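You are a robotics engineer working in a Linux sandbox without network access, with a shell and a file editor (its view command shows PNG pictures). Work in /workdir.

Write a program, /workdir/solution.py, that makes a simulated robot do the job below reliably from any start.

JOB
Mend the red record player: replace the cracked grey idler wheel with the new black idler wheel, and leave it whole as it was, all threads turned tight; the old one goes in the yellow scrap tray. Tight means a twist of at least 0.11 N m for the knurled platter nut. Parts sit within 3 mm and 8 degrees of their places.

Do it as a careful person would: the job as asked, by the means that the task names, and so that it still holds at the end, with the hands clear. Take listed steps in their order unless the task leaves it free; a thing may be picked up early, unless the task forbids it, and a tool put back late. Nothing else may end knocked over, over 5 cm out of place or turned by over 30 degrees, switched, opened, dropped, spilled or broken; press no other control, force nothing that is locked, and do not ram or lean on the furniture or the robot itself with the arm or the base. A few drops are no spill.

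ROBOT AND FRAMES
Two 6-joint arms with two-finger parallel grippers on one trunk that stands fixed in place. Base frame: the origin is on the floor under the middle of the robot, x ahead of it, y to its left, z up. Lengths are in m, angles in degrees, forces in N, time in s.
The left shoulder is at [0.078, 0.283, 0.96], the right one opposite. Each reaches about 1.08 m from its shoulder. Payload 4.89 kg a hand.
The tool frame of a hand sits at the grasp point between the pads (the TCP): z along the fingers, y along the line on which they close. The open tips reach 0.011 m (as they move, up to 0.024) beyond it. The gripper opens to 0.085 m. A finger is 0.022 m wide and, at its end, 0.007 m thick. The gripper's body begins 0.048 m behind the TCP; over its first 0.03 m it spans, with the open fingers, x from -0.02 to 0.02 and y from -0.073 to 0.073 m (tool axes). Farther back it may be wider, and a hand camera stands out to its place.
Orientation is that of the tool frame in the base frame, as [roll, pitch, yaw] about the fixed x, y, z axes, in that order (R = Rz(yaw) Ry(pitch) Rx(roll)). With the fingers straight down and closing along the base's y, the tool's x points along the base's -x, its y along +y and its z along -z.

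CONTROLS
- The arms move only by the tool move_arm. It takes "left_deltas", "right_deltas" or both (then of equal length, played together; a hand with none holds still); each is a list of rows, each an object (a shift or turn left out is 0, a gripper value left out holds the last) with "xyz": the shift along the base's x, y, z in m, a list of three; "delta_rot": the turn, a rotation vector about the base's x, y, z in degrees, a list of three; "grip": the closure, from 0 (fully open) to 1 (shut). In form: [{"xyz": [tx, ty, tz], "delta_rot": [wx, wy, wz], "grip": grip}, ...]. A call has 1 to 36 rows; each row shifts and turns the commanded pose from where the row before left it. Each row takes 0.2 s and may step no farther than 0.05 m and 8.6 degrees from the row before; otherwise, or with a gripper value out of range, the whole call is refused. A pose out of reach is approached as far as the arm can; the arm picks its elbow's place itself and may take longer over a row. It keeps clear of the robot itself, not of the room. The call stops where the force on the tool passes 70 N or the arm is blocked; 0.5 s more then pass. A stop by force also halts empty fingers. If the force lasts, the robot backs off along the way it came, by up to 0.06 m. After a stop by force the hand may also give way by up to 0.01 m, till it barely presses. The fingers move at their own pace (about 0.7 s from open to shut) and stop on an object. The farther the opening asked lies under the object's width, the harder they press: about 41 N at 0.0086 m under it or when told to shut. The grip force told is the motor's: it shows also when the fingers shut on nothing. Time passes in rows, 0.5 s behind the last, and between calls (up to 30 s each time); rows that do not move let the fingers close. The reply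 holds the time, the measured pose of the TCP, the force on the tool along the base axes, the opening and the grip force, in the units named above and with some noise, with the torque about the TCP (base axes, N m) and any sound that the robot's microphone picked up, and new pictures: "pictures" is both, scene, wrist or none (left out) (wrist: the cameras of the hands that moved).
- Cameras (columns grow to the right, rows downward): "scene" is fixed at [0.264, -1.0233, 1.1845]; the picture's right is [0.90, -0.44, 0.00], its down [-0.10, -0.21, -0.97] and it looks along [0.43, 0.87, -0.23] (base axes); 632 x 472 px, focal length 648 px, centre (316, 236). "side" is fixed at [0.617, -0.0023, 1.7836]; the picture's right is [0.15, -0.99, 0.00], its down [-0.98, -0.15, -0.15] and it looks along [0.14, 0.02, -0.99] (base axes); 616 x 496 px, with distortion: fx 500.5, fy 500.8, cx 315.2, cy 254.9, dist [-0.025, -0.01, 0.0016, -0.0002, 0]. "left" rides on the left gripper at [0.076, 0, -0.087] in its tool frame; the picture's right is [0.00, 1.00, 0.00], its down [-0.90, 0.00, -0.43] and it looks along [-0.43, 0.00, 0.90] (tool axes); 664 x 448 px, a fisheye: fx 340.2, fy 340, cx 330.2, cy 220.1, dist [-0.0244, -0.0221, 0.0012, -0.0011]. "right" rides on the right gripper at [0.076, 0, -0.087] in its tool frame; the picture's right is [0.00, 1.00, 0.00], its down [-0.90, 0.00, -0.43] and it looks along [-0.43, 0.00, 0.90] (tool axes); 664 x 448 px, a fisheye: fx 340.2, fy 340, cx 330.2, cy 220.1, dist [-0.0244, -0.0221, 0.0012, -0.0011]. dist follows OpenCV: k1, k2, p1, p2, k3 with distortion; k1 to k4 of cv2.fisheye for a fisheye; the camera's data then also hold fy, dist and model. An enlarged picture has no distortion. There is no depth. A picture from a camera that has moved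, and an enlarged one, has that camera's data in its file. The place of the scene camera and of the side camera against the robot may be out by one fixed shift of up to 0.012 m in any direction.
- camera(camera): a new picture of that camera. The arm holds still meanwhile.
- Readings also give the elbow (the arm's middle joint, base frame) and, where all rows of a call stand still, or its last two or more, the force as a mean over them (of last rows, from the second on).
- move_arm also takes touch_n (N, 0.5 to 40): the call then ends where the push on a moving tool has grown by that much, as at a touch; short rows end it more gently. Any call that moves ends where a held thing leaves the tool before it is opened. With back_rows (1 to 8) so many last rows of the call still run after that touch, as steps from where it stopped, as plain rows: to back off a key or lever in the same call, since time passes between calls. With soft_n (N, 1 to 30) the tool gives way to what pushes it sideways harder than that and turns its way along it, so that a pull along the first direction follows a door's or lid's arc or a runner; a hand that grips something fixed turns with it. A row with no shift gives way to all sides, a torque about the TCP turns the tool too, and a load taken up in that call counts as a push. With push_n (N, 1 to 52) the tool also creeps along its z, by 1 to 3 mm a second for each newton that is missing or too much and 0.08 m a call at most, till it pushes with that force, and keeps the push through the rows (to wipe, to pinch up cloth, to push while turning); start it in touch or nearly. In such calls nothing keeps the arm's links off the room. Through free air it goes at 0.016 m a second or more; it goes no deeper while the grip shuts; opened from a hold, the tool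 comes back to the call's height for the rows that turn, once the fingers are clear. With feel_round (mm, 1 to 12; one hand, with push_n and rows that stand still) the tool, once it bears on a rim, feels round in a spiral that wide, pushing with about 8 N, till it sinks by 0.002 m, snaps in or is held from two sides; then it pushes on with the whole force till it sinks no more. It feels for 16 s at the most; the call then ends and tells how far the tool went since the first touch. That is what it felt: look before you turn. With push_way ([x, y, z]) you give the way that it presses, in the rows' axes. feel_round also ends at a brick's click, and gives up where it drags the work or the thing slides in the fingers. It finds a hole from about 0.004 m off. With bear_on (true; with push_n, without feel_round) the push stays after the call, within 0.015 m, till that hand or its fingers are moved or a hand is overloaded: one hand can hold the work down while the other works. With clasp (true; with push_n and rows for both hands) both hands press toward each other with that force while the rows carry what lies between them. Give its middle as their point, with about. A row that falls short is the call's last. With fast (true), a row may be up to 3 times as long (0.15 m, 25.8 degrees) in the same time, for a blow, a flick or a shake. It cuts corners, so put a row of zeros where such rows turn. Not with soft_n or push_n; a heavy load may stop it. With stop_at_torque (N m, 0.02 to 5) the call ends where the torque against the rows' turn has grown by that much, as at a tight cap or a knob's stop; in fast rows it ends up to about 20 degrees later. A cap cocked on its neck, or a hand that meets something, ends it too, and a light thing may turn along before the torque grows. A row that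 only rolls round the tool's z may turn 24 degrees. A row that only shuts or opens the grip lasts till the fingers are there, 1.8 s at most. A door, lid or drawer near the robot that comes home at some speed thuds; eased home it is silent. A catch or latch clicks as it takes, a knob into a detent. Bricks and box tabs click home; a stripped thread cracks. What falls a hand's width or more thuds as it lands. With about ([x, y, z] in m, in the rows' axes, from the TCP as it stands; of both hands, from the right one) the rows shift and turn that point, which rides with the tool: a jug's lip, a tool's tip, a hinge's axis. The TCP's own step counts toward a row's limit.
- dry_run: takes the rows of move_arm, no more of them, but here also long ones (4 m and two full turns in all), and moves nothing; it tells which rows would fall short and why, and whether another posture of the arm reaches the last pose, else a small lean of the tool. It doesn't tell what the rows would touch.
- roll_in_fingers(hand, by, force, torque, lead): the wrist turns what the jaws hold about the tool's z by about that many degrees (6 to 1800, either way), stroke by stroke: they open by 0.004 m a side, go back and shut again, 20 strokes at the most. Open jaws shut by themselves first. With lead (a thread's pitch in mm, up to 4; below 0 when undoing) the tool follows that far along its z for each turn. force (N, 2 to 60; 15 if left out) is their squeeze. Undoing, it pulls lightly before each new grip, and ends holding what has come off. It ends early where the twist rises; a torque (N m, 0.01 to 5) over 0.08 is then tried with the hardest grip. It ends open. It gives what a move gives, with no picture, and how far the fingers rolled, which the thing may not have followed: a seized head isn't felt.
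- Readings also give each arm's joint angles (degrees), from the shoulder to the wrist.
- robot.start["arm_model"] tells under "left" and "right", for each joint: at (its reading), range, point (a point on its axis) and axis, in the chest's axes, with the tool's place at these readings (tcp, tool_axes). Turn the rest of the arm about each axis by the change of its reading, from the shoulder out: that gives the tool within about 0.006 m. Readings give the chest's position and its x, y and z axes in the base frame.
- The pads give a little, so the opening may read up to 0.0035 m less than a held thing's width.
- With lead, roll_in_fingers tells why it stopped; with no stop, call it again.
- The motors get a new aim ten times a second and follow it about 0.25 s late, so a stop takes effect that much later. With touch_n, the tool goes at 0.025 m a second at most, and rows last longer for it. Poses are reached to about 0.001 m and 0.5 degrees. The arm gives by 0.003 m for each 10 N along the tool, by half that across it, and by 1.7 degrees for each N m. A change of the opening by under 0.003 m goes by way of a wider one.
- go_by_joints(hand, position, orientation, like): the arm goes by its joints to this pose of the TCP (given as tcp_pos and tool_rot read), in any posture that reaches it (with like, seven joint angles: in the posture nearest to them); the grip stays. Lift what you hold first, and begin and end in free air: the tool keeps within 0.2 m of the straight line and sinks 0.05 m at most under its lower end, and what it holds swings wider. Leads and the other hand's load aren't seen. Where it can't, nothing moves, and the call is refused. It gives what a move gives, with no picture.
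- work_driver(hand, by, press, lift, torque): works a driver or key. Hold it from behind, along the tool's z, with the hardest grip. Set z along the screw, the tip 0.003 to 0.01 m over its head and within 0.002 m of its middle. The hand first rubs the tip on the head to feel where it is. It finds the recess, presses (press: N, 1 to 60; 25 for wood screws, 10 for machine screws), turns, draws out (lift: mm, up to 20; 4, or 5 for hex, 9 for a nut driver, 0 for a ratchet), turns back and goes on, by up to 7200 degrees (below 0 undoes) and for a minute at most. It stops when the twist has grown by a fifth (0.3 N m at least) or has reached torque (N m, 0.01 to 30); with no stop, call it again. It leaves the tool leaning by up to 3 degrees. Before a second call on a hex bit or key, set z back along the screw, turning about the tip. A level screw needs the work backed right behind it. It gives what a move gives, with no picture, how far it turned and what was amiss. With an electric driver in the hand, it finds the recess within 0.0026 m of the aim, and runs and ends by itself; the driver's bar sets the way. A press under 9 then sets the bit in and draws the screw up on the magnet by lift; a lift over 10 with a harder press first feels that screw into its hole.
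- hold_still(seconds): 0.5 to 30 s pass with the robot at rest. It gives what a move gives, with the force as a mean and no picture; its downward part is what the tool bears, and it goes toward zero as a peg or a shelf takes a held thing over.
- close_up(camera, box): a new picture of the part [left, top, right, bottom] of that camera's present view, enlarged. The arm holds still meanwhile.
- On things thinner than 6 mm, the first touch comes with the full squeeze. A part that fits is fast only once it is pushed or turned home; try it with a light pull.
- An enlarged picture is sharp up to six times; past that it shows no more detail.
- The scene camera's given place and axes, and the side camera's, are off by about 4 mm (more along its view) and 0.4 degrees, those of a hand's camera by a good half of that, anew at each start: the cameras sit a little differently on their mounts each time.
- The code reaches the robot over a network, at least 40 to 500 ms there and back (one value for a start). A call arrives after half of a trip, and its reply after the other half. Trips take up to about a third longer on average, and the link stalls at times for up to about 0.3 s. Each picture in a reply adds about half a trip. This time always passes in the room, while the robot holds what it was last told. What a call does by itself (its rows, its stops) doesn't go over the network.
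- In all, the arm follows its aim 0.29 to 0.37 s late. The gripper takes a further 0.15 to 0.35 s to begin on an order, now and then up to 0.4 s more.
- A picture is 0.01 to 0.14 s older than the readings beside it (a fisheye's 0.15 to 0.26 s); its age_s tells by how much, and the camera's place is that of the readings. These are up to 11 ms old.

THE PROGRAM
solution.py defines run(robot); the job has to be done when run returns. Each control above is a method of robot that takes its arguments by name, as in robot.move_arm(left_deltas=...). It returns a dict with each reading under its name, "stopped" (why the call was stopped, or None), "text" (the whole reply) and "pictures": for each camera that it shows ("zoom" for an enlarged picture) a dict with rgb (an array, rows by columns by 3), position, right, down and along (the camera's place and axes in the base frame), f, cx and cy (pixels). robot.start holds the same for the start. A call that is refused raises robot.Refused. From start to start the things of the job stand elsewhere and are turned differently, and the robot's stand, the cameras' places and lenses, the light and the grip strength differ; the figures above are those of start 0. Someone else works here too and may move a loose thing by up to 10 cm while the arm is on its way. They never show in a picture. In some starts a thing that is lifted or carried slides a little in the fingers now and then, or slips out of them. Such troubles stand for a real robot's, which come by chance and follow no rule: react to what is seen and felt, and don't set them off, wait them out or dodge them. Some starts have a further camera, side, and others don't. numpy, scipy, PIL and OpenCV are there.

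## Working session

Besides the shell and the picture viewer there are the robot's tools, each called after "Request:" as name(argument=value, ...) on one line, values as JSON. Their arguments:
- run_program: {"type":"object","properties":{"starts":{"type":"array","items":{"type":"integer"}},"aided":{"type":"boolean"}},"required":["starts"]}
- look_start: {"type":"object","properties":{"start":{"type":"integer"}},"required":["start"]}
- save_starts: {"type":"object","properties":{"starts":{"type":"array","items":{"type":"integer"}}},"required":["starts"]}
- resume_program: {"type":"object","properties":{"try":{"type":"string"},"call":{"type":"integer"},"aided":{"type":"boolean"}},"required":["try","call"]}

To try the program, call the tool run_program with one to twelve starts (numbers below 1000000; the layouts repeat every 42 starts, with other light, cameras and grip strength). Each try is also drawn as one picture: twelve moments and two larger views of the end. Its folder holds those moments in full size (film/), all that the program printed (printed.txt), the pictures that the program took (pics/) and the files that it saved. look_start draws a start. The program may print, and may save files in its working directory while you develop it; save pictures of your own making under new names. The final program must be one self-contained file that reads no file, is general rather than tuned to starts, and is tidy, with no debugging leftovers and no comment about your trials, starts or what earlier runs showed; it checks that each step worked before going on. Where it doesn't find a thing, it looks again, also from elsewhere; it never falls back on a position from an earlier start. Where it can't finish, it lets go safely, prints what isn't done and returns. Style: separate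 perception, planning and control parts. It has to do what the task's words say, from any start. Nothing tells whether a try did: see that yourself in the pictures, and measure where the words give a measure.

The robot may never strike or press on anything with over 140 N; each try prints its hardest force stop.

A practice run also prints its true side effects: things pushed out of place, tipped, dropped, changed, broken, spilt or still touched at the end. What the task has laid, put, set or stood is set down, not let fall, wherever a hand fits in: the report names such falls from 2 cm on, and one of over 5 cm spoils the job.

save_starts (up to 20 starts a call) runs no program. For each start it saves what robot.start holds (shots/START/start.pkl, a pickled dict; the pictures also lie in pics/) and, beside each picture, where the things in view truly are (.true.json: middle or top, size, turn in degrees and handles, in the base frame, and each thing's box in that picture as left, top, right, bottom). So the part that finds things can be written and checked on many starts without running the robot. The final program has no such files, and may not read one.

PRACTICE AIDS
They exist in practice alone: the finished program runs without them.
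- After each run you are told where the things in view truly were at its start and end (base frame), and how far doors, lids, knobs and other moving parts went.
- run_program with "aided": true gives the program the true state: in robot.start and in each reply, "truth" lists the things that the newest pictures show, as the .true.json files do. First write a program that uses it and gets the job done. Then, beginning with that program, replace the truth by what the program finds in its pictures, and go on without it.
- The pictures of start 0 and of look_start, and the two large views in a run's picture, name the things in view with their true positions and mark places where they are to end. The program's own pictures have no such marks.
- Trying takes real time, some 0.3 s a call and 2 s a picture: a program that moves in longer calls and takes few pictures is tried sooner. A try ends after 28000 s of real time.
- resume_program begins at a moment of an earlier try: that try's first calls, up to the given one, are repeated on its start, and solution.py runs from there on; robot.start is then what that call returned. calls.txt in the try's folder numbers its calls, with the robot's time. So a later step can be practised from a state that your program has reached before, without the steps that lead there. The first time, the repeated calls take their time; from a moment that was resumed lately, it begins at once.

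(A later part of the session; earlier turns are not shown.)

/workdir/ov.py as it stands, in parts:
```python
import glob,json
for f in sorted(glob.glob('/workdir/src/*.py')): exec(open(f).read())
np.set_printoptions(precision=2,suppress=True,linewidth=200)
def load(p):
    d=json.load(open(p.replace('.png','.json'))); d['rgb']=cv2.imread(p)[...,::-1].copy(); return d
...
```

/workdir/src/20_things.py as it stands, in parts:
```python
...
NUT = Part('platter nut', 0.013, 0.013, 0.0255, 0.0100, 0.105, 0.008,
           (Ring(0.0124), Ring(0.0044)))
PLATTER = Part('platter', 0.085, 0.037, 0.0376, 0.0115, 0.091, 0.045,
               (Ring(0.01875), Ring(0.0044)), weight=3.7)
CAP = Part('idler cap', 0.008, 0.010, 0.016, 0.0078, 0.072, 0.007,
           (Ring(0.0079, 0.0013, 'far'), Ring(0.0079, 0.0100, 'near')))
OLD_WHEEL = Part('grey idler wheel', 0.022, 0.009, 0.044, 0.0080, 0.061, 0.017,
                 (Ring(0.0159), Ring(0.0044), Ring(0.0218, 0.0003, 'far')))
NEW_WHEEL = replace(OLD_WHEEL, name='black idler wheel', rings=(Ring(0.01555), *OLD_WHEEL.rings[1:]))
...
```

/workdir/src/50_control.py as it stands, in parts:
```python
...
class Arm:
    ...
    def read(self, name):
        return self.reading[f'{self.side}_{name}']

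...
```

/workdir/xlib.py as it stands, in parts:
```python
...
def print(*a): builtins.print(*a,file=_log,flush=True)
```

```bash
cd /workdir && cat src/60_job.py; cat hook.py build.sh rep.sh sub.py
```

```text
# =============================================================================
# The job
# =============================================================================

ATTEMPTS = 5
REST = {'left': Frame(np.array([0.58, 0.48, 0.98]), FINGERS_DOWN),
        'right': Frame(np.array([0.58, -0.46, 0.98]), FINGERS_DOWN)}
SURVEY = (('right', (0.90, -0.12)), ('right', (0.76, -0.06)), ('left', (0.78, 0.52)), ('left', (0.80, 0.22)))
STROKE = 288.0                          # a whole number of the nut's flats
STROKE_LEAD = THREAD_PITCH * STROKE / 360
SNUG_TORQUE, TIGHT_TORQUE = 0.10, 0.24  # the second is well over the 0.11 N m asked for


class Mender:
    """The steps of the repair. Each one checks its outcome and raises Trouble if it is wrong."""

    def __init__(self, robot):
        self.left, self.right = Arm(robot, 'left'), Arm(robot, 'right')
        self.bench = Bench()
        self.free_strokes = 0

    # ---- Getting about

    def travel(self, arm, goal, gap=None, pause=0):
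        if goal is None:
            raise Trouble(f'the {arm.side} hand has no way to get there')
        other = self.right if arm is self.left else self.left
        if goal is not REST[arm.side] and abs(other.frame.position[1] - goal.position[1]) < 0.45:
            self.rest(other)
        points = hand_points(max(arm.gap, gap or 0.0))
        if arm.part:
            points = np.vstack([points, underside_points(arm.part, arm.hold)])
        arm.move(*plan_route(self.bench, arm.aim, goal, points), gap=gap, pause=pause)

    def rest(self, arm):
        if np.linalg.norm(arm.frame.position - REST[arm.side].position) > 0.02:
            self.travel(arm, REST[arm.side])

    # ---- Looking

    def note(self, arm, picture):
        view = View(picture, arm.trim)
        self.bench.bare |= bare_bench(view, self.bench.grid)
        return view

    def look_at(self, arm, target, distance):
        self.travel(arm, plan_view(arm.side, target, distance), None if arm.part else FULL_OPENING, pause=2)
        return self.note(arm, arm.picture())

    def views_around(self, near):
        """Pictures of the bench, from the place given outward, each by the hand that suits it."""
        for target in plan_search(self.bench, near):
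            arm = self.left if target[1] > 0.0 else self.right
            if plan_view(arm.side, target, 0.30):
                yield arm, self.look_at(arm, target, 0.30)

    def identify(self, arm, view, part, heights):
        """The pose of a part if it is in the picture that this hand has just taken, or None."""
        for guess in spot_candidates(view, part, heights, self.bench.may_hold_part)[:3]:
            pose = recognise_part(arm.close_up(guess.top, part.width / 2 + 0.015), arm.trim, part, guess)
            if pose:
                return pose
        return None

    def survey(self):
        """Find the free bench, the tray, the new wheel and the player."""
        bench = self.bench
        for arm in (self.left, self.right):
            self.note(arm, arm.first_view.picture)
        for side, place in SURVEY:
            arm = self.left if side == 'left' else self.right
            view = self.look_at(arm, at_height(place, bench.level), 0.34)
            if side == 'right':
                bench.tray = find_tray(view, bench.level) or bench.tray
            if side == 'right' and NEW_WHEEL not in bench.places:
                pose = self.identify(arm, view, NEW_WHEEL, [bench.level + NEW_WHEEL.height + BOARD_HEIGHT / 2])
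                if pose:
                    bench.places[NEW_WHEEL] = pose
        for arm, view in chain([(arm, view)], self.views_around(at_height(SURVEY[-1][1], 0.0))):
            hubs = spot_candidates(view, PLATTER, [bench.level + PLATTER.seat], bench.may_hold_part)
            if hubs:
                bench.player = Layout(hubs[0].top, find_player_yaw(view, hubs[0].top, bench.level))
                bench.places.update({part: bench.seat(part) for part in (NUT, PLATTER, CAP, OLD_WHEEL)})
                return
        raise Trouble('the record player is not in sight')

    def gauge(self):
        """Feel the height of the nut, then fit its place and the left camera's mount to pictures of it."""
        arm, bench = self.left, self.bench

        def over(pose, yaw):
            return backed_off(frame_for(planned_hold(NUT), pose, yaw))

        nut = bench.seat(NUT)
        self.travel(arm, over(nut, 0.0).shifted(0.01 * UP), NUT.width + FINGER_ROOM, pause=2)
        nut = follow_part(arm.close_up(nut.top, 0.036), arm.trim, NUT, nut, 0.02, 0.008, 0.0)
        if nut is None:
            raise Trouble('the platter nut is not in sight')
        arm.move(Frame(nut.top + (tip_reach(0.0) + 0.016) * UP, FINGERS_DOWN), gap=0.0, pause=4)
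        if not arm.touch(-0.028 * UP, 3.0):
            raise Trouble('the platter nut was not felt')
        nut = Pose(at_height(nut.top, arm.frame.position[2] - tip_reach(0.0)))
        bench.level = nut.top[2] - NUT.seat
        arm.move(over(nut, 0.0), gap=NUT.width + FINGER_ROOM, pause=3)
        pictures = [arm.close_up(nut.top, 0.026)]
        for turn in (STROKE / 2 - 36, 36 - STROKE):
            arm.send(roll_rows(turn, 22) + [STILL] * 2)
            pictures.append(arm.close_up(nut.top, 0.026))
        nut, support, trim = calibrate_camera(pictures, arm.trim, NUT, nut, 0.0, 0.0)
        if support < 0.5:
            raise Trouble('the pictures of the platter nut do not agree')
        arm.trim, bench.player.origin = trim, nut.top
        bench.places.update({part: bench.seat(part) for part in (NUT, PLATTER, CAP, OLD_WHEEL)})

    def search(self, part):
        bench = self.bench
        near = bench.last_seen.get(part, at_height(SURVEY[0][1], 0.0))
        heights = [bench.level + support + part.height for support in (BOARD_HEIGHT / 2, DECK_HEIGHT + 0.005)]
        if part is NUT:
            heights.append(bench.level + NUT.seat - 0.005)
        for arm, view in self.views_around(near):
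            pose = self.identify(arm, view, part, heights)
            if pose:
                bench.places[part] = pose
                return
        raise Trouble(f'the {part.name} is not in sight')

    def look_closely(self, arm, part, expected):
        """The pose of a part that lies in front of the fingers, near where it is expected, or None."""
        picture = arm.close_up(expected.top, part.width / 2 + 0.014)
        seen = follow_part(picture, arm.trim, part, expected, 0.012, 0.003, 6.0)
        return seen and self.bench.resting(part, seen, View(picture, arm.trim).position)

    def check_hold(self, arm):
        """See whether the held part has slid in the fingers, and go by where it is now."""
        expected = arm.held_pose
        picture = arm.close_up(expected.top, arm.part.width / 2 + 0.012)
        seen = find_held_part(picture, arm.trim, arm.part, expected, arm.frame.rotation.apply([0.0, 1.0, 0.0]))
        if seen is None:
            raise Trouble(f'the {arm.part.name} is no longer held squarely')
        arm.hold = arm.frame.to_tool(seen)

    # ---- Taking hold

    def approach(self, arm, part, plan):
        """Bring the open fingers round a part, after a last look at it; gives its pose."""
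        bench = self.bench
        for _ in range(3):
            expected = bench.places[part]
            grasp = plan(expected)
            if grasp is None:
                bench.false_alarms.append(expected.top)
                bench.forget(part, bench.last_seen.get(part, expected.top))
                raise Trouble(f'the {part.name} lies where no hand can take it')
            self.travel(arm, backed_off(grasp), part.width + FINGER_ROOM, pause=2)
            pose = self.look_closely(arm, part, expected)
            if pose is None:
                bench.forget(part, expected.top)
                raise Trouble(f'the {part.name} is not where it was')
            bench.places[part] = pose
            if np.linalg.norm(pose.top - expected.top) < 0.008 and angle_between(pose.axis, expected.axis) < 8:
                break
        grasp = plan(pose)
        if grasp is None:
            raise Trouble(f'the fingers have no room round the {part.name}')
        arm.move(backed_off(grasp), backed_off(grasp, part.bite + 0.004))
        way = grasp.position - arm.aim.position
        if arm.touch(way, 4.0, 0.0025):
            arm.move(backed_off(arm.frame, 0.003))
            if (grasp.position - arm.frame.position) @ unit(way) > part.bite - 0.002:
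                raise Trouble(f'the fingers met something beside the {part.name}')
        return pose

    def pick(self, arm, part, plan):
        pose = self.approach(arm, part, plan)
        arm.grasp(part, pose)
        del self.bench.places[part]
        if self.bench.is_on_seat(part, pose):
            self.note_post(part, pose)
            if part is NUT:
                self.unscrew()
            if arm.touch((part.entry + 0.008) * UP, 25.0, 0.004):
                raise Trouble(f'the {part.name} does not come off')

    def note_post(self, part, pose):
        """Correct the player's turn by a part that is seen on the idler pin."""
        bench = self.bench
        if part in (CAP, OLD_WHEEL):
            bench.pin = pose.top
            bench.player.yaw = bearing(pose.top - bench.player.origin) - bearing(IDLER_PIN)

    def left_grasp(self, part, pose):
        if part is NUT and self.bench.is_on_seat(part, pose):
            return frame_for(planned_hold(NUT), pose, -STROKE / 2)
        return plan_grasp(self.bench, 'left', part, pose, [0], self.bench.work_yaw)

    def bring_within_reach(self, part):
        """Find a part and, if the left hand cannot take it, let the right one set it down nearer."""
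        if part not in self.bench.places:
            self.search(part)
        if self.left_grasp(part, self.bench.places[part]) is None:
            self.pick(self.right, part, lambda pose: plan_fetch(self.bench, part, pose))
            self.park(self.right)

    def take(self, part):
        self.bring_within_reach(part)
        self.pick(self.left, part, lambda pose: self.left_grasp(part, pose))

    # ---- Letting go

    def set_down(self, arm, goal):
        """Lower the held part until it rests, then let go."""
        part = arm.part
        self.travel(arm, goal and goal.shifted(0.012 * UP))
        if not arm.touch(-0.018 * UP, part.weight + 3.0) or arm.frame.position[2] > goal.position[2] + 0.009:
            self.bench.rule_out(arm.held_pose.top, part.radius)
            raise Trouble(f'the {part.name} found no level rest')
        floor = goal.to_base(arm.hold)
        lying = at_height(arm.held_pose.top, floor.top[2] - top_above_support(part, floor.axis) + part.height)
        arm.release()
        self.bench.places[part] = Pose(lying)
        arm.move(arm.aim.shifted(HOVER * UP))

    def park(self, arm):
        self.set_down(arm, plan_parking(self.bench, arm.side, arm.part, arm.hold, arm.frame.position))

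    def lower_onto_post(self, yaw, play):
        """Feed the held part onto its pin or spindle until it is no more than the play above its seat."""
        arm, part = self.left, self.left.part
        seat = self.bench.seat(part)
        self.travel(arm, frame_for(arm.hold, seat.shifted((part.entry + 0.010) * UP), yaw), pause=2)
        self.check_hold(arm)
        arm.move(frame_for(arm.hold, seat.shifted((part.entry + 0.003) * UP), yaw))

        def height():
            return arm.held_pose.top[2] - seat.top[2]

        for _ in range(5):
            before = height()
            touched = arm.touch(-(before + 0.004) * UP, part.weight + 4.0)
            if height() < -0.003 or not touched:
                raise Trouble(f'the {part.name} missed its place')
            if height() < play:
                return
            if before - height() < 0.0005:
                arm.send([STILL] * 5, push_n=10.0, feel_round=4.0)
        raise Trouble(f'the {part.name} does not go on')

    def confirm_seated(self, part):
        """Let go, lift the hand and see that the part sits where it belongs."""
        arm, bench = self.left, self.bench
        seat = bench.places[part] = bench.seat(part)
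        arm.release()
        arm.move(arm.aim.shifted(HOVER * UP), pause=2)
        pose = self.look_closely(arm, part, seat)
        if pose is None:
            bench.forget(part, seat.top)
        else:
            bench.places[part] = pose
        if pose is None or np.linalg.norm(pose.top - seat.top) > 0.003 or pose.tilt > 6:
            raise Trouble(f'the {part.name} is not seen on its seat')

    # ---- The nut

    def regrip_nut(self, top, yaw):
        """Open, turn the wrist back to a yaw and take the nut again."""
        arm = self.left
        pose = Pose(at_height(self.bench.seat(NUT).top, top))
        goal = frame_for(planned_hold(NUT), pose, yaw)
        arm.part = None
        arm.send([grip_row(NUT.width + 0.010)] + roll_rows(yaw - yaw_and_axis(arm.aim.rotation)[0], 23))
        arm.move(goal)
        arm.grasp(NUT, pose)

    def nut_is_free(self):
        return not self.left.touch(0.006 * UP, 3.0, 0.001)

    def unscrew(self):
        arm = self.left
        top = arm.held_pose.top[2]
        highest = self.bench.seat(NUT).top[2] + NUT.entry
        for strokes in range(1, 16):
            arm.send([row(1.5 * STROKE_LEAD * UP)] + roll_rows(STROKE, 21))
            top = min(top + STROKE_LEAD, highest)
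            if self.nut_is_free():
                self.free_strokes = max(self.free_strokes, strokes - 3)
                return
            self.regrip_nut(top, -STROKE / 2)
        raise Trouble('the platter nut does not come off')

    def start_nut(self):
        """Set the nut on the spindle and turn it until the thread holds it."""
        arm = self.left
        self.take(NUT)
        self.lower_onto_post(STROKE / 2, NUT.entry + 0.002)
        arm.send(roll_rows(-STROKE, 12), push_n=5.0, stop_at_torque=0.2)
        arm.send([row(0.001 * UP), STILL])
        if self.nut_is_free():
            raise Trouble('the thread of the platter nut did not catch')

    def tighten_nut(self):
        arm = self.left
        seat = self.bench.seat(NUT).top[2]
        for stroke in range(1, 16):
            self.regrip_nut(max(seat, seat + NUT.entry - (stroke + 1) * STROKE_LEAD), STROKE / 2)
            rows = roll_rows(-STROKE, 21 if stroke < self.free_strokes else 8)
            if arm.send(rows, stop_at_torque=SNUG_TORQUE) and self.nip_up(seat):
                return self.confirm_seated(NUT)
        raise Trouble('the platter nut does not get tight')

    def nip_up(self, seat):
        """Turn on in small steps; tells whether the twist has reached the tight torque."""
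        arm = self.left
        if yaw_and_axis(arm.aim.rotation)[0] < -70:
            self.regrip_nut(seat, 0.0)
        for _ in range(30):
            arm.send(roll_rows(-2.5, 2.5))
            if arm.read('wrist_torque')[2] >= TIGHT_TORQUE:
                return True
        return False

    # ---- The steps

    def take_off(self, part):
        self.take(part)
        self.park(self.left)

    def locate_tray(self):
        bench = self.bench
        near = bench.tray.origin if bench.tray else at_height(SURVEY[1][1], 0.0)
        for _, view in self.views_around(near):
            tray = find_tray(view, bench.level)
            if tray:
                bench.tray = tray
                return
        raise Trouble('the scrap tray is not in sight')

    def scrap_old_wheel(self):
        arm, bench = self.left, self.bench
        if bench.tray is None:
            self.locate_tray()
        self.take(OLD_WHEEL)
        bench.tray = find_tray(self.look_at(arm, bench.tray.origin, 0.21), bench.level) or bench.tray
        self.set_down(arm, plan_scrapping(bench, arm.side, OLD_WHEEL, arm.hold))
        view = self.look_at(arm, bench.tray.origin, 0.24)
        bench.tray = find_tray(view, bench.level)
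        pose = self.look_closely(arm, OLD_WHEEL, bench.places[OLD_WHEEL])
        if not (bench.tray and pose and bench.is_in_tray(pose.top)):
            raise Trouble('the grey idler wheel is not seen in the scrap tray')

    def put_on(self, part):
        arm = self.left
        self.take(part)
        self.lower_onto_post(self.bench.work_yaw, 0.0022 if part is CAP else 0.0015)
        if part is CAP and not any(arm.heard('snap') or arm.touch(-0.012 * UP, force, 0.001) and arm.heard('snap')
                                   for force in (13.0, 22.0)):
            raise Trouble('the idler cap did not snap on')
        self.confirm_seated(part)

    def steps(self):
        return (('find the things on the bench', self.survey),
                ('measure the record player', self.gauge),
                ('bring the black idler wheel near', lambda: self.bring_within_reach(NEW_WHEEL)),
                ('take off the platter nut', lambda: self.take_off(NUT)),
                ('take off the platter', lambda: self.take_off(PLATTER)),
                ('take off the idler cap', lambda: self.take_off(CAP)),
                ('lay the grey idler wheel in the scrap tray', self.scrap_old_wheel),
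                ('put on the black idler wheel', lambda: self.put_on(NEW_WHEEL)),
                ('press on the idler cap', lambda: self.put_on(CAP)),
                ('put on the platter', lambda: self.put_on(PLATTER)),
                ('start the platter nut on its thread', self.start_nut),
                ('turn the platter nut tight', self.tighten_nut))

    def free_hands(self):
        """After trouble: note a dropped part as lost, and stand a held one on the bench."""
        for arm in (self.left, self.right):
            part = arm.part
            if part and arm.gap < part.width - 0.006:
                self.bench.forget(part, arm.held_pose.top)
                arm.part = None
            elif part and arm.touch((part.entry + 0.008) * UP, 12.0, 0.002):
                self.bench.places[part] = arm.held_pose
                arm.release()
            elif part:
                self.park(arm)
            if arm.frame.position[2] < self.bench.level + 0.15:
                if arm.gap > 0.005 and arm.read('grasp_force') > 5:
                    arm.release()
                arm.move(arm.aim.shifted(0.02 * UP))

    def attempt(self, step):
        """Run a step until it works; gives the last trouble if it never does."""
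        trouble = None
        for _ in range(ATTEMPTS):
            try:
                if trouble:
                    self.free_hands()
                step()
                return None
            except Trouble as error:
                trouble = error
        return trouble

    def withdraw(self):
        self.rest(self.left)
        self.rest(self.right)


def run(robot):
    mender = Mender(robot)
    steps = mender.steps()
    for index, (_, step) in enumerate(steps):
        trouble = mender.attempt(step)
        if trouble:
            mender.attempt(mender.free_hands)
            print(f'Stopped: {trouble}. Not done: ' + '; '.join(name for name, _ in steps[index:]) + '.')
            break
    mender.attempt(mender.withdraw)


# ---- development logging ----
import traceback as _tb, time as _time
np.set_printoptions(precision=1, suppress=True, linewidth=220)
_log = open('log.txt', 'w')
_depth = [0]
_calls = [0]
def _p(*a): print(' ' * _depth[0] + ' '.join(str(x) for x in a), file=_log, flush=True)
def _s(v):
    if isinstance(v, Part): return v.name
    if isinstance(v, Arm): return v.side
    if isinstance(v, Pose): return 'P%s t%.1f' % (v.top * 1000, v.tilt)
    if isinstance(v, Frame):
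        y, a = yaw_and_axis(v.rotation); return 'F%s y%.0f t%.0f' % (v.position * 1000, y, angle_between(a, UP))
    if isinstance(v, Layout): return 'L%s y%.1f' % (v.origin * 1000, v.yaw)
    if isinstance(v, np.ndarray): return str(v * 1000)
    if isinstance(v, float): return '%.4g' % v
    if isinstance(v, (list, tuple)): return '[' + ', '.join(_s(x) for x in v[:3]) + ']'
    if isinstance(v, (dict, View, Bench)) or callable(v): return '.'
    return str(v)
def _wrap(f, name, skip, enter=True):
    def g(*a, **k):
        if enter: _p('>', name, *[_s(x) for x in a[skip:]])
        _depth[0] += 1
        try:
            r = f(*a, **k)
        except Trouble as e:
            if not getattr(e, 'told', 0): _p('!! TROUBLE', e, '@call', _calls[0]); e.told = 1
            raise
        finally:
            _depth[0] -= 1
        if r is not None or not enter: _p('=', name, _s(r))
        return r
    return g
for _n, _f in list(vars(Mender).items()):
    if callable(_f) and _n not in ('__init__', 'travel', 'rest', 'note', 'views_around', 'steps', 'left_grasp', 'attempt', 'regrip_nut', 'nut_is_free'):
        setattr(Mender, _n, _wrap(_f, _n, 1))
_looks = []
_truth = [None]
def _keep(f, name):
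    def g(picture, trim, part, expected, *a):
        r = f(picture, trim, part, expected, *a)
        _looks.append(dict(fn=name, call=_calls[0], part=part.name, trim=trim, expected=(expected.top, expected.axis), args=a, result=r and (r.top, r.axis), truth=_truth[0],
                           pic={**picture, 'rgb': cv2.imencode('.jpg', picture['rgb'], [1, 97])[1]}))
        import pickle; pickle.dump(_looks, open('looks.pkl', 'wb'))
        return r
    return g
for _n in ('follow_part', 'recognise_part', 'find_held_part'):
    globals()[_n] = _keep(globals()[_n], _n)
for _n in ('follow_part', 'recognise_part', 'find_held_part', 'calibrate_camera', 'find_tray', 'find_player_yaw', 'spot_candidates'):
    globals()[_n] = _wrap(globals()[_n], _n, 9, False)
_fit = fit_pose
def fit_pose(*a, **k):
    r = _fit(*a, **k); _p('. fit', _s(r[0]), 'support %.2f' % r[1]); return r
class _Robot:
    def __init__(s, robot): s._r = robot; s.start = robot.start; s.Refused = robot.Refused
    def __getattr__(s, name):
        def g(**k):
            r = getattr(s._r, name)(**k); _calls[0] += 1
            if name == 'move_arm':
                h = 'left' if 'left_deltas' in k else 'right'
                fr = Frame(np.array(r[h + '_tcp_pos']), Rotation.from_euler('xyz', r[h + '_tool_rot'], degrees=True))
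                extra = [l for l in r['text'].split('\n') if not l.startswith(('left_', 'right_', 'chest', 't:', 'left joints', 'right joints', 'stopped'))]
                _p('#%d t%.0f' % (_calls[0], r['t']), h[0], len(k[h + '_deltas']), {a: b for a, b in k.items() if 'deltas' not in a} or '', _s(fr),
                   'f', r[h + '_contact_force'], 'tz', r[h + '_wrist_torque'][2], 'gap %.1f' % (r[h + '_finger_gap'] * 1000), (r['stopped'] or '')[:90], ' | '.join(extra)[:200])
            else:
                _p('#%d' % _calls[0], name, k); _truth[0] = r.get('truth')
                for t in r.get('truth') or []:
                    if name == 'close_up' and any(n in t['name'] for n in ('nut', 'platter', 'wheel', 'cap')) and abs(View(r['pictures']['zoom']).project(np.array(t['centre'])) - 330).max() < 330:
                        _p('   T', t['name'], t.get('centre'), t.get('foot_top_z'))
            return r
        return g
_run = run
def run(robot):
    try:
        _run(_Robot(robot))
    except Exception:
        _p(_tb.format_exc()); raise
    _p('cpu', _time.process_time())
#!/bin/bash
cd /workdir; cat src/*.py > solution.py; [ "$1" = final ] || cat hook.py >> solution.py; python -m py_compile solution.py && python lint.py; date
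#!/bin/bash
cd /workdir; date; n=$(ls runs | tail -1 | cut -c1-3); n=${1:-$n}
for r in runs/${n}_*; do echo "== $r $(grep -c feel_round $r/log.txt) feels, $(tail -1 $r/log.txt | cut -c1-60)"; grep 'TROUBLE\|Error' $r/log.txt | sed 's/^ *!! TROUBLE//' | head -${2:-8}; done
def sub(f,*pairs):
    p='/workdir/src/'+f; s=open(p).read()
    for a,b in zip(pairs[::2],pairs[1::2]):
        assert s.count(a)==1,(f,a,s.count(a)); s=s.replace(a,b)
    open(p,'w').write(s)
def cut(f,a,b,new):
    p='/workdir/src/'+f; s=open(p).read()
    assert s.count(a)==1,(f,a,s.count(a)); i=s.index(a); j=s.index(b,i+1) if b else len(s)
    open(p,'w').write(s[:i]+new+s[j:])
```

```bash
cd /workdir && ls runs | tail -30; ls runs/020_start10; head -c 9000 runs/020_start10/log.txt; ls shots | wc -l; cat truth.py | head -40; nproc; free -g
```

```text
003_start0
004_start0
005_start0
006_start0
007_start0
008_start0
009_start0
010_start0
011_start0
012_start0
013_start0
014_start0
015_start0
016_start0
016_start16
016_start5
017_start0
017_start1
017_start10
017_start16
017_start18
017_start2
017_start3
017_start5
018_start16
018_start5
019_start16
020_start10
020_start16
020_start2
calls.txt
film
film.png
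log.txt
looks.pkl
pics
printed.txt
solution.py
> survey
 > look_at right [ 900. -120.  730.] 0.34
  #1 t3 l 10  F[578.9 480.8 979.5] y0 t0 f [0.0, -0.4, 0.1] tz -0.03 gap 85.1  
  #2 t6 r 13  F[ 888.1 -124.3  976.4] y20 t5 f [-0.7, -1.2, -0.3] tz 0.0 gap 85.3  
  #3 camera {'camera': 'right'}
 = look_at .
 = find_tray None
 > identify right . black idler wheel [0.7435]
  = spot_candidates [P[1012.6 -152.3  743.5] t0.0]
  #4 close_up {'camera': 'right', 'box': [234, 191, 301, 258]}
     T black idler wheel [1.015, -0.152, 0.74] [0.729, 0.75]
   . fit P[1010.2 -151.7  753.3] t14.0 support 0.81
   . fit P[1014.2 -151.6  745.5] t22.9 support 0.30
   . fit P[1007.1 -151.8  753.6] t4.3 support 0.38
   . fit P[1010.1 -151.7  753.4] t14.0 support 0.80
   . fit P[1010.3 -151.7  753.1] t14.3 support 0.76
   . fit P[1014.9 -150.8  742. ] t25.0 support 0.28
   . fit P[1018.2 -151.9  742.6] t6.6 support 0.27
  = recognise_part P[1010.2 -151.7  753.3] t14.0
 = identify P[1010.2 -151.7  753.3] t14.0
 > look_at right [760. -60. 730.] 0.34
  #5 t11 r 8  F[767.7 -56.4 976.3] y27 t0 f [-0.2, -0.3, 0.7] tz 0.0 gap 85.3  
  #6 camera {'camera': 'right'}
 = look_at .
 = find_tray L[ 786.4 -149.6  744. ] y-69.8
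 > look_at left [780. 520. 730.] 0.34
  #7 t14 l 10  F[787.2 520.1 977.4] y8 t0 f [-0.8, -0.6, 0.4] tz -0.04 gap 85.1  
  #8 camera {'camera': 'left'}
 = look_at .
 > look_at left [800. 220. 730.] 0.34
  #9 t17 r 13  F[ 579.8 -460.   979.1] y-0 t0 f [-0.6, 0.3, 0.1] tz 0.02 gap 85.3  
  #10 t20 l 12  F[808.4 217.7 977.4] y-15 t0 f [-0.3, -0.4, -0.3] tz 0.01 gap 85.1  
  #11 camera {'camera': 'left'}
 = look_at .
 = spot_candidates [P[895.5 160.5 821. ] t0.0, P[1071.   187.5  821. ] t0.0, P[1060.5  286.5  821. ] t0.0]
 = find_player_yaw -128
> gauge
 #12 t23 l 8  F[896.6 160.  894.6] y0 t0 f [0.5, -0.6, -0.4] tz -0.01 gap 39.2  
 #13 close_up {'camera': 'left', 'box': [254, 153, 404, 303]}
    T record platter [0.895, 0.161, 0.802] [0.784, 0.821]
    T knurled platter nut [0.895, 0.161, 0.828] [0.822, 0.835]
  . fit P[894.6 161.9 838.2] t0.0 support 0.77
 = follow_part P[894.6 161.9 838.2] t0.0
 #14 t25 l 6  F[895.9 161.5 879.5] y0 t0 f [0.7, -0.4, -0.1] tz 0.01 gap 0.1  
 #15 t29 l 19 {'touch_n': 3.0} F[895. 162. 859.] y0 t0 f [-0.1, -0.2, 1.0] tz -0.01 gap 0.1 stopped in row 16 (left hand): the force on the tool changed by as much as was asked; the  
 #16 t31 l 5  F[894.2 163.  883. ] y0 t0 f [0.7, 0.3, 0.8] tz 0.02 gap 39.8  
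 #17 close_up {'camera': 'left', 'box': [268, 185, 383, 300]}
    T record platter [0.895, 0.161, 0.802] [0.784, 0.821]
    T knurled platter nut [0.895, 0.161, 0.828] [0.822, 0.835]
 #18 t33 l 7  F[894.6 162.5 883. ] y108 t0 f [-0.3, 0.2, 0.7] tz 0.02 gap 39.8  
 #19 close_up {'camera': 'left', 'box': [271, 183, 385, 298]}
    T record platter [0.895, 0.161, 0.802] [0.784, 0.821]
    T knurled platter nut [0.895, 0.161, 0.828] [0.822, 0.835]
 #20 t37 l 14  F[894.6 162.6 882.9] y-144 t0 f [0.5, -0.4, -0.2] tz -0.04 gap 39.8  
 #21 close_up {'camera': 'left', 'box': [272, 185, 387, 300]}
    T record platter [0.895, 0.161, 0.802] [0.784, 0.821]
    T knurled platter nut [0.895, 0.161, 0.828] [0.822, 0.835]
  . fit P[896.1 161.5 834.8] t0.0 support 0.74
 = calibrate_camera [P[896.1 161.5 834.8] t0.0, 0.7376, [-0.5  0.1  3.7  0.8  1.2  0.9]]
> bring_within_reach black idler wheel
 > pick right black idler wheel .
  > approach right black idler wheel .
   #22 t43 l 23  F[581.1 481.1 979.8] y0 t0 f [0.4, 0.1, -0.8] tz 0.0 gap 39.8  
   #23 t47 r 17  F[ 998.7 -160.3  804.5] y14 t18 f [0.2, -0.4, -0.9] tz -0.01 gap 58.4  
   > look_closely right black idler wheel P[1010.2 -151.7  753.3] t14.0
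    #24 close_up {'camera': 'right', 'box': [254, 156, 408, 310]}
       T black idler wheel [1.015, -0.152, 0.74] [0.729, 0.75]
     . fit P[1010.4 -152.9  751. ] t13.9 support 0.92
    = follow_part P[1010.4 -152.9  751. ] t13.9
   = look_closely P[1008.8 -153.5  752.8] t13.9
   #25 t49 r 4  F[1002.8 -157.9  782. ] y14 t18 f [0.4, 0.4, 0.7] tz -0.01 gap 58.0  
   #26 t51 r 5 {'touch_n': 4.0} F[1007.  -155.4  769.9] y14 t18 f [-1.0, 0.1, 0.4] tz 0.03 gap 58.0  
  = approach P[1008.8 -153.5  752.8] t13.9
  #27 t52 r 2  F[1007.2 -155.9  772.6] y14 t18 f [0.7, -0.1, 4.8] tz 0.0 gap 0.0  
  !! TROUBLE the fingers did not shut on the black idler wheel @call 27
> free_hands
 #28 t53 r 2  F[1006.3 -155.1  778.3] y14 t18 f [-0.1, -0.2, -0.8] tz -0.06 gap 0.0 stopped in row 2 (right hand): the held thing left the tool; the commanded pose is now the 
 !! TROUBLE the right arm was stopped on its way @call 28
> free_hands
 #29 t55 r 2  F[1006.  -155.1  800.2] y14 t18 f [0.1, 0.4, 0.5] tz 0.01 gap 0.0  
> bring_within_reach black idler wheel
 > pick right black idler wheel .
  > approach right black idler wheel .
   #30 t56 r 4  F[ 996.6 -161.8  804. ] y14 t18 f [-0.3, 0.1, 0.1] tz 0.03 gap 57.8  
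   > look_closely right black idler wheel P[1008.8 -153.5  752.8] t13.9
    #31 close_up {'camera': 'right', 'box': [253, 156, 408, 311]}
       T black idler wheel [1.018, -0.147, 0.739] [0.729, 0.749]
     . fit P[1013.1 -148.5  750.8] t12.7 support 0.90
    = follow_part P[1013.1 -148.5  750.8] t12.7
   = look_closely P[1011.5 -149.1  752.4] t12.7
   #32 t59 r 4  F[1006.3 -153.2  782.1] y15 t19 f [0.2, 0.4, 0.3] tz 0.02 gap 57.8  
   #33 t60 r 5 {'touch_n': 4.0} F[1008.9 -151.7  770.9] y15 t19 f [-0.7, -0.8, -0.6] tz 0.0 gap 57.8  
  = approach P[1011.5 -149.1  752.4] t12.7
  #34 t62 r 2  F[1009.2 -151.5  770.4] y15 t19 f [-0.3, 0.5, -0.2] tz 0.0 gap 0.1  
  !! TROUBLE the fingers did not shut on the black idler wheel @call 34
> free_hands
 #35 t64 r 2  F[1008.6 -150.5  790.8] y15 t19 f [0.3, -0.1, -0.4] tz -0.03 gap 0.1  
> bring_within_reach black idler wheel
 > pick right black idler wheel .
  > approach right black idler wheel .
   #36 t66 r 4  F[ 999.1 -157.   803.1] y15 t19 f [-0.7, 0.0, 0.4] tz -0.03 gap 58.3  
   > look_closely right black idler wheel P[1011.5 -149.1  752.4] t12.7
    #37 close_up {'camera': 'right', 'box': [253, 155, 408, 310]}
       T black idler wheel [1.022, -0.149, 0.734] [0.73, 0.739]
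     . fit P[1014.1 -149.9  746.7] t10.1 support 0.33
    = follow_part None
   !! TROUBLE the black idler wheel is not where it was @call 37
> free_hands
 #38 t67 r 2  F[ 999.  -157.   823.9] y15 t19 f [0.1, 0.0, 0.5] tz 0.04 gap 58.3  
> bring_within_reach black idler wheel
 > search black idler wheel
  > look_at right [1011.5 -149.1  729.8] 0.3
   #39 t69 r 8  F[ 959.  -164.3  929.5] y16 t20 f [0.8, 0.2, -0.2] tz 0.02 gap 85.3  
   #40 camera {'camera': 'right'}
  = look_at .
  > identify right . black idler wheel [0.7433, 0.7898]
   = spot_candidates [P[1017.1 -149.6  743.3] t0.0, P[1087.9 -231.3  789.8] t0.0, P[1089.9 -291.3  789.8] t0.0]
   #41 close_up {'camera': 'right', 'box': [285, 107, 372, 194]}
      T black idler wheel [1.022, -0.149, 0.734] [0.73, 0.739]
    . fit P[1014.8 -149.6  747.9] t0.9 support 0.84
    . fit P[1014.8 -149.6  747.9] t0.8 support 0.84
    . fit P[1014.8 -149.6  747.9] t0.9 support 0.84
    . fit P[1014.8 -149.6  747.9] t0.9 support 0.84
    . fit P[1013.1 -149.8  749.4] t18.6 support 0.35
    . fit P[1015.5 -149.7  745.8] t18.0 support 0.34
    . fit P[1014.8 -149.6  748. ] t0.8 support 0.84
   = recognise_part P[1014.8 -149.6  747.9] t0.9
  = identify P[1014.8 -149.6  747.9] t0.9
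 > pick right black idler wheel .
  > approach right black idler wheel .
   #42 t74 r 8  F[1001.7 -154.1  796.2] y16 t20 f [0.4, -0.2, -0.3] tz -0.03 gap 58.4  
   > look_closely right black idler wheel P[1014.8 -149.6  747.9] t0.9
    #43 close_up {'camera': 'right', 'box': [252, 156, 410, 313]}
       T black idler wheel [1.022, -0.149, 0.734] [0.73, 0.739]
     . fit P[1016.5 -149.5  745.4] t0.2 support 0.91
    = follow_part P[1016.5 -149.5  745.4] t0.2
   = look_closely P[1014.1 -150.3  747.8] t0.0
   #44 t77 r 4  F[1007.8 -152.   774.8] y16 t20 f [-0.1, -1.3, -0.3] tz 0.04 gap 58.4  
   #45 t78 r 5 {'touch_n': 4.0} F[1011.5 -151.1  765. ] y16 t20 f [0.4, -0.3, -0.5] tz 0.02 gap 58.4  
  = approach P[1014.1 -150.3  747.8] t0.0
  #46 t80 r 2  F[1011.4 -151.1  765.2] y16 t20 f [0.6, -0.2, 0.8] tz -0.03 gap 0.1  
  !! TROUBLE the fingers did not shut on the black idler wheel @call 46
> free_hands
 #47 t81 r 2  F[1012.2 -151.5  767.9] y16 t20 f [0.2, 0.2, 0.1] tz 0.01 gap 0.1 stopped in row 2 (right hand): the held thing left the tool; the commanded pose is now the 
 !! TROUBLE the right arm was stopped on its way @call 47
> free_hands
 #48 t82 r 2  F[1011.8 -151.2  788.6] y16 t20 f [0.8, -0.4, 0.6] tz 0.0 gap 0.1  
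> free_hands
 #49 t83 r 2  F[1011.2 -152.   808.1] y16 t20 f [-0.1, -0.4, -1.0] tz -0.03 gap 0.1  
> withdraw
 #50 t87 r 15  F[ 580.3 -459.8  980.2] y0 t0 f [-0.1, -0.1, 0.1] tz 0.01 gap 0.1  
cpu 9.34037549
32
import json,glob,pickle,sys
import numpy as np
def truth(s):
    T={}
    for f in glob.glob(f'/workdir/shots/{s}/pics/*.true.json'):
        for t in json.load(open(f))['things']: T[t['name']]=t
    return T
def start(s): return pickle.load(open(f'/workdir/shots/{s}/start.pkl','rb'))
if __name__=='__main__':
  for s in sys.argv[1:]:
    d=start(s);print(s,list(d['pictures']),d['left_tcp_pos'],d['right_tcp_pos'],d['chest position'])
    for n,t in truth(s).items():
        if n!='player scrap': print('    ',n,t.get('centre',t.get('top')),t['size'],t['yaw'],t.get('foot_top_z'))
2
               total        used        free      shared  buff/cache   available
Mem:               3           0           3           0           0           3
Swap:              0           0           0
```

View /workdir/start0/pics/000_scene.png

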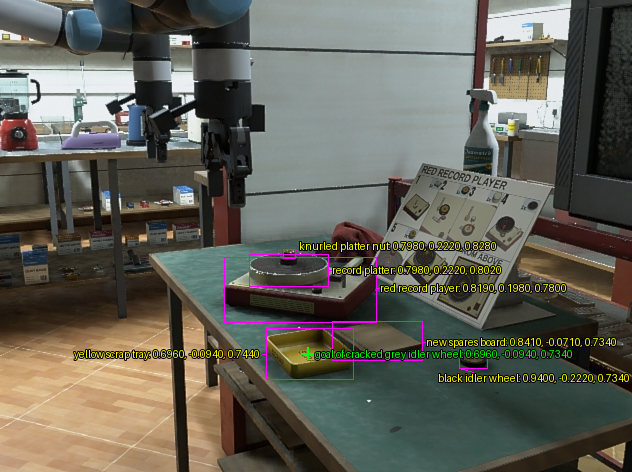

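```bash
cd /workdir && cat ov.py mont.py | head -60; ls runs/*/looks.pkl; cat > t_looks.py <<'EOF'
import pickle,glob,sys,cv2,numpy as np
src=''.join(open(f).read() for f in sorted(glob.glob('/workdir/src/*.py')))
exec(src)
np.set_printoptions(precision=1, suppress=True, linewidth=220)
PARTS={p.name:p for p in (NUT,PLATTER,CAP,OLD_WHEEL,NEW_WHEEL)}
def looks(run):
    L=pickle.load(open(f'/workdir/runs/{run}/looks.pkl','rb'))
    for l in L:
        l['pic']['rgb']=cv2.imdecode(l['pic']['rgb'],1); l['run']=run
    return L
if __name__=='__main__':
    ims=[]
    for run in sys.argv[1:]:
        for l in looks(run):
            print(run,l['fn'],l['call'],l['part'],l['pic']['rgb'].shape,l['result'] and l['result'][0]*1000)
            im=cv2.resize(l['pic']['rgb'][...,::-1].copy(),(300,300))
            cv2.putText(im,f"{l['call']} {l['fn'][:6]}",(3,15),0,0.5,(0,255,255))
            ims.append(im)
    while len(ims)%6: ims.append(ims[0]*0)
    cv2.imwrite('m.png',np.vstack([np.hstack(ims[i:i+6]) for i in range(0,len(ims),6)]))
EOF
python t_looks.py 020_start2
```

```text
import glob,json
for f in sorted(glob.glob('/workdir/src/*.py')): exec(open(f).read())
np.set_printoptions(precision=2,suppress=True,linewidth=200)
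def load(p):
    d=json.load(open(p.replace('.png','.json'))); d['rgb']=cv2.imread(p)[...,::-1].copy(); return d
def overlay(pic,trim,rings,pose,col=(0,0,255),im=None):
    v=View(pic,trim); im=np.ascontiguousarray(v.rgb[...,::-1]).copy() if im is None else im
    for r in rings:
        P=pose.top-r.depth*pose.axis+r.radius*ring_directions(v,pose,r,48)
        for p in v.project(P): cv2.circle(im,tuple(np.round(p).astype(int)),1,col,-1)
    return im
import sys,cv2,numpy as np
# usage: mont.py out cols scale files...
out,cols,sc=sys.argv[1],int(sys.argv[2]),float(sys.argv[3]); fs=sys.argv[4:]
ims=[]
for f in fs:
    im=cv2.imread(f); im=cv2.resize(im,None,fx=sc,fy=sc,interpolation=cv2.INTER_AREA if sc<1 else cv2.INTER_CUBIC)
    cv2.putText(im,'/'.join(f.split('/')[-3:]).replace('/pics','').replace('.png','')[-34:],(4,14),0,0.45,(0,255,255),1); ims.append(im)
H=max(i.shape[0] for i in ims); W=max(i.shape[1] for i in ims)
rows=(len(ims)+cols-1)//cols; M=np.zeros((rows*H,cols*W,3),np.uint8)
for k,i in enumerate(ims): M[k//cols*H:k//cols*H+i.shape[0],k%cols*W:k%cols*W+i.shape[1]]=i
cv2.imwrite(out,M)
runs/017_start0/looks.pkl
runs/017_start1/looks.pkl
runs/017_start10/looks.pkl
runs/017_start16/looks.pkl
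runs/017_start18/looks.pkl
runs/017_start2/looks.pkl
runs/017_start3/looks.pkl
runs/017_start5/looks.pkl
runs/018_start16/looks.pkl
runs/018_start5/looks.pkl
runs/020_start10/looks.pkl
runs/020_start16/looks.pkl
runs/020_start2/looks.pkl
020_start2 recognise_part 4 black idler wheel (664, 664, 3) [ 963.1 -114.1  743.1]
020_start2 follow_part 13 platter nut (664, 664, 3) [855.4 161.3 841.3]
020_start2 follow_part 24 black idler wheel (664, 664, 3) [ 964.5 -114.9  740.6]
020_start2 follow_part 34 platter nut (664, 664, 3) [856.6 160.2 835.3]
020_start2 follow_part 81 platter (664, 664, 3) [856.  160.2 820.5]
020_start2 follow_part 91 idler cap (664, 664, 3) [855.  101.7 800.9]
020_start2 follow_part 101 grey idler wheel (664, 664, 3) [854.5 101.3 790.5]
020_start2 follow_part 114 grey idler wheel (664, 664, 3) [ 775.6 -241.5  742.9]
020_start2 follow_part 116 black idler wheel (664, 664, 3) [836.2 -49.9 738.6]
020_start2 follow_part 121 black idler wheel (664, 664, 3) [854.3 101.8 817.1]
020_start2 find_held_part 121 black idler wheel (664, 664, 3) [854.3 101.8 817.1]
020_start2 follow_part 126 black idler wheel (664, 664, 3) [855.1 101.3 790.4]
020_start2 follow_part 128 idler cap (664, 664, 3) [787.3  -1.  739.2]
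020_start2 follow_part 133 idler cap (664, 664, 3) [855.3  99.5 819.2]
020_start2 find_held_part 133 idler cap (664, 664, 3) [855.6  99.9 817.9]
020_start2 follow_part 139 idler cap (664, 664, 3) [855.2 101.3 800.8]
020_start2 follow_part 141 platter (664, 664, 3) [775.8 384.1 766. ]
020_start2 follow_part 146 platter (664, 664, 3) [855.3 160.1 876. ]
020_start2 find_held_part 146 platter (664, 664, 3) [855.3 160.1 876. ]
020_start2 follow_part 151 platter (664, 664, 3) [856.1 159.6 820.1]
020_start2 follow_part 153 platter nut (664, 664, 3) [750.5  46.6 742.8]
020_start2 follow_part 158 platter nut (664, 664, 3) [857.5 160.8 851.3]
020_start2 find_held_part 158 platter nut (664, 664, 3) [857.1 161.1 850.5]
020_start2 follow_part 201 platter nut (664, 664, 3) [855.3 160.  835.5]
```

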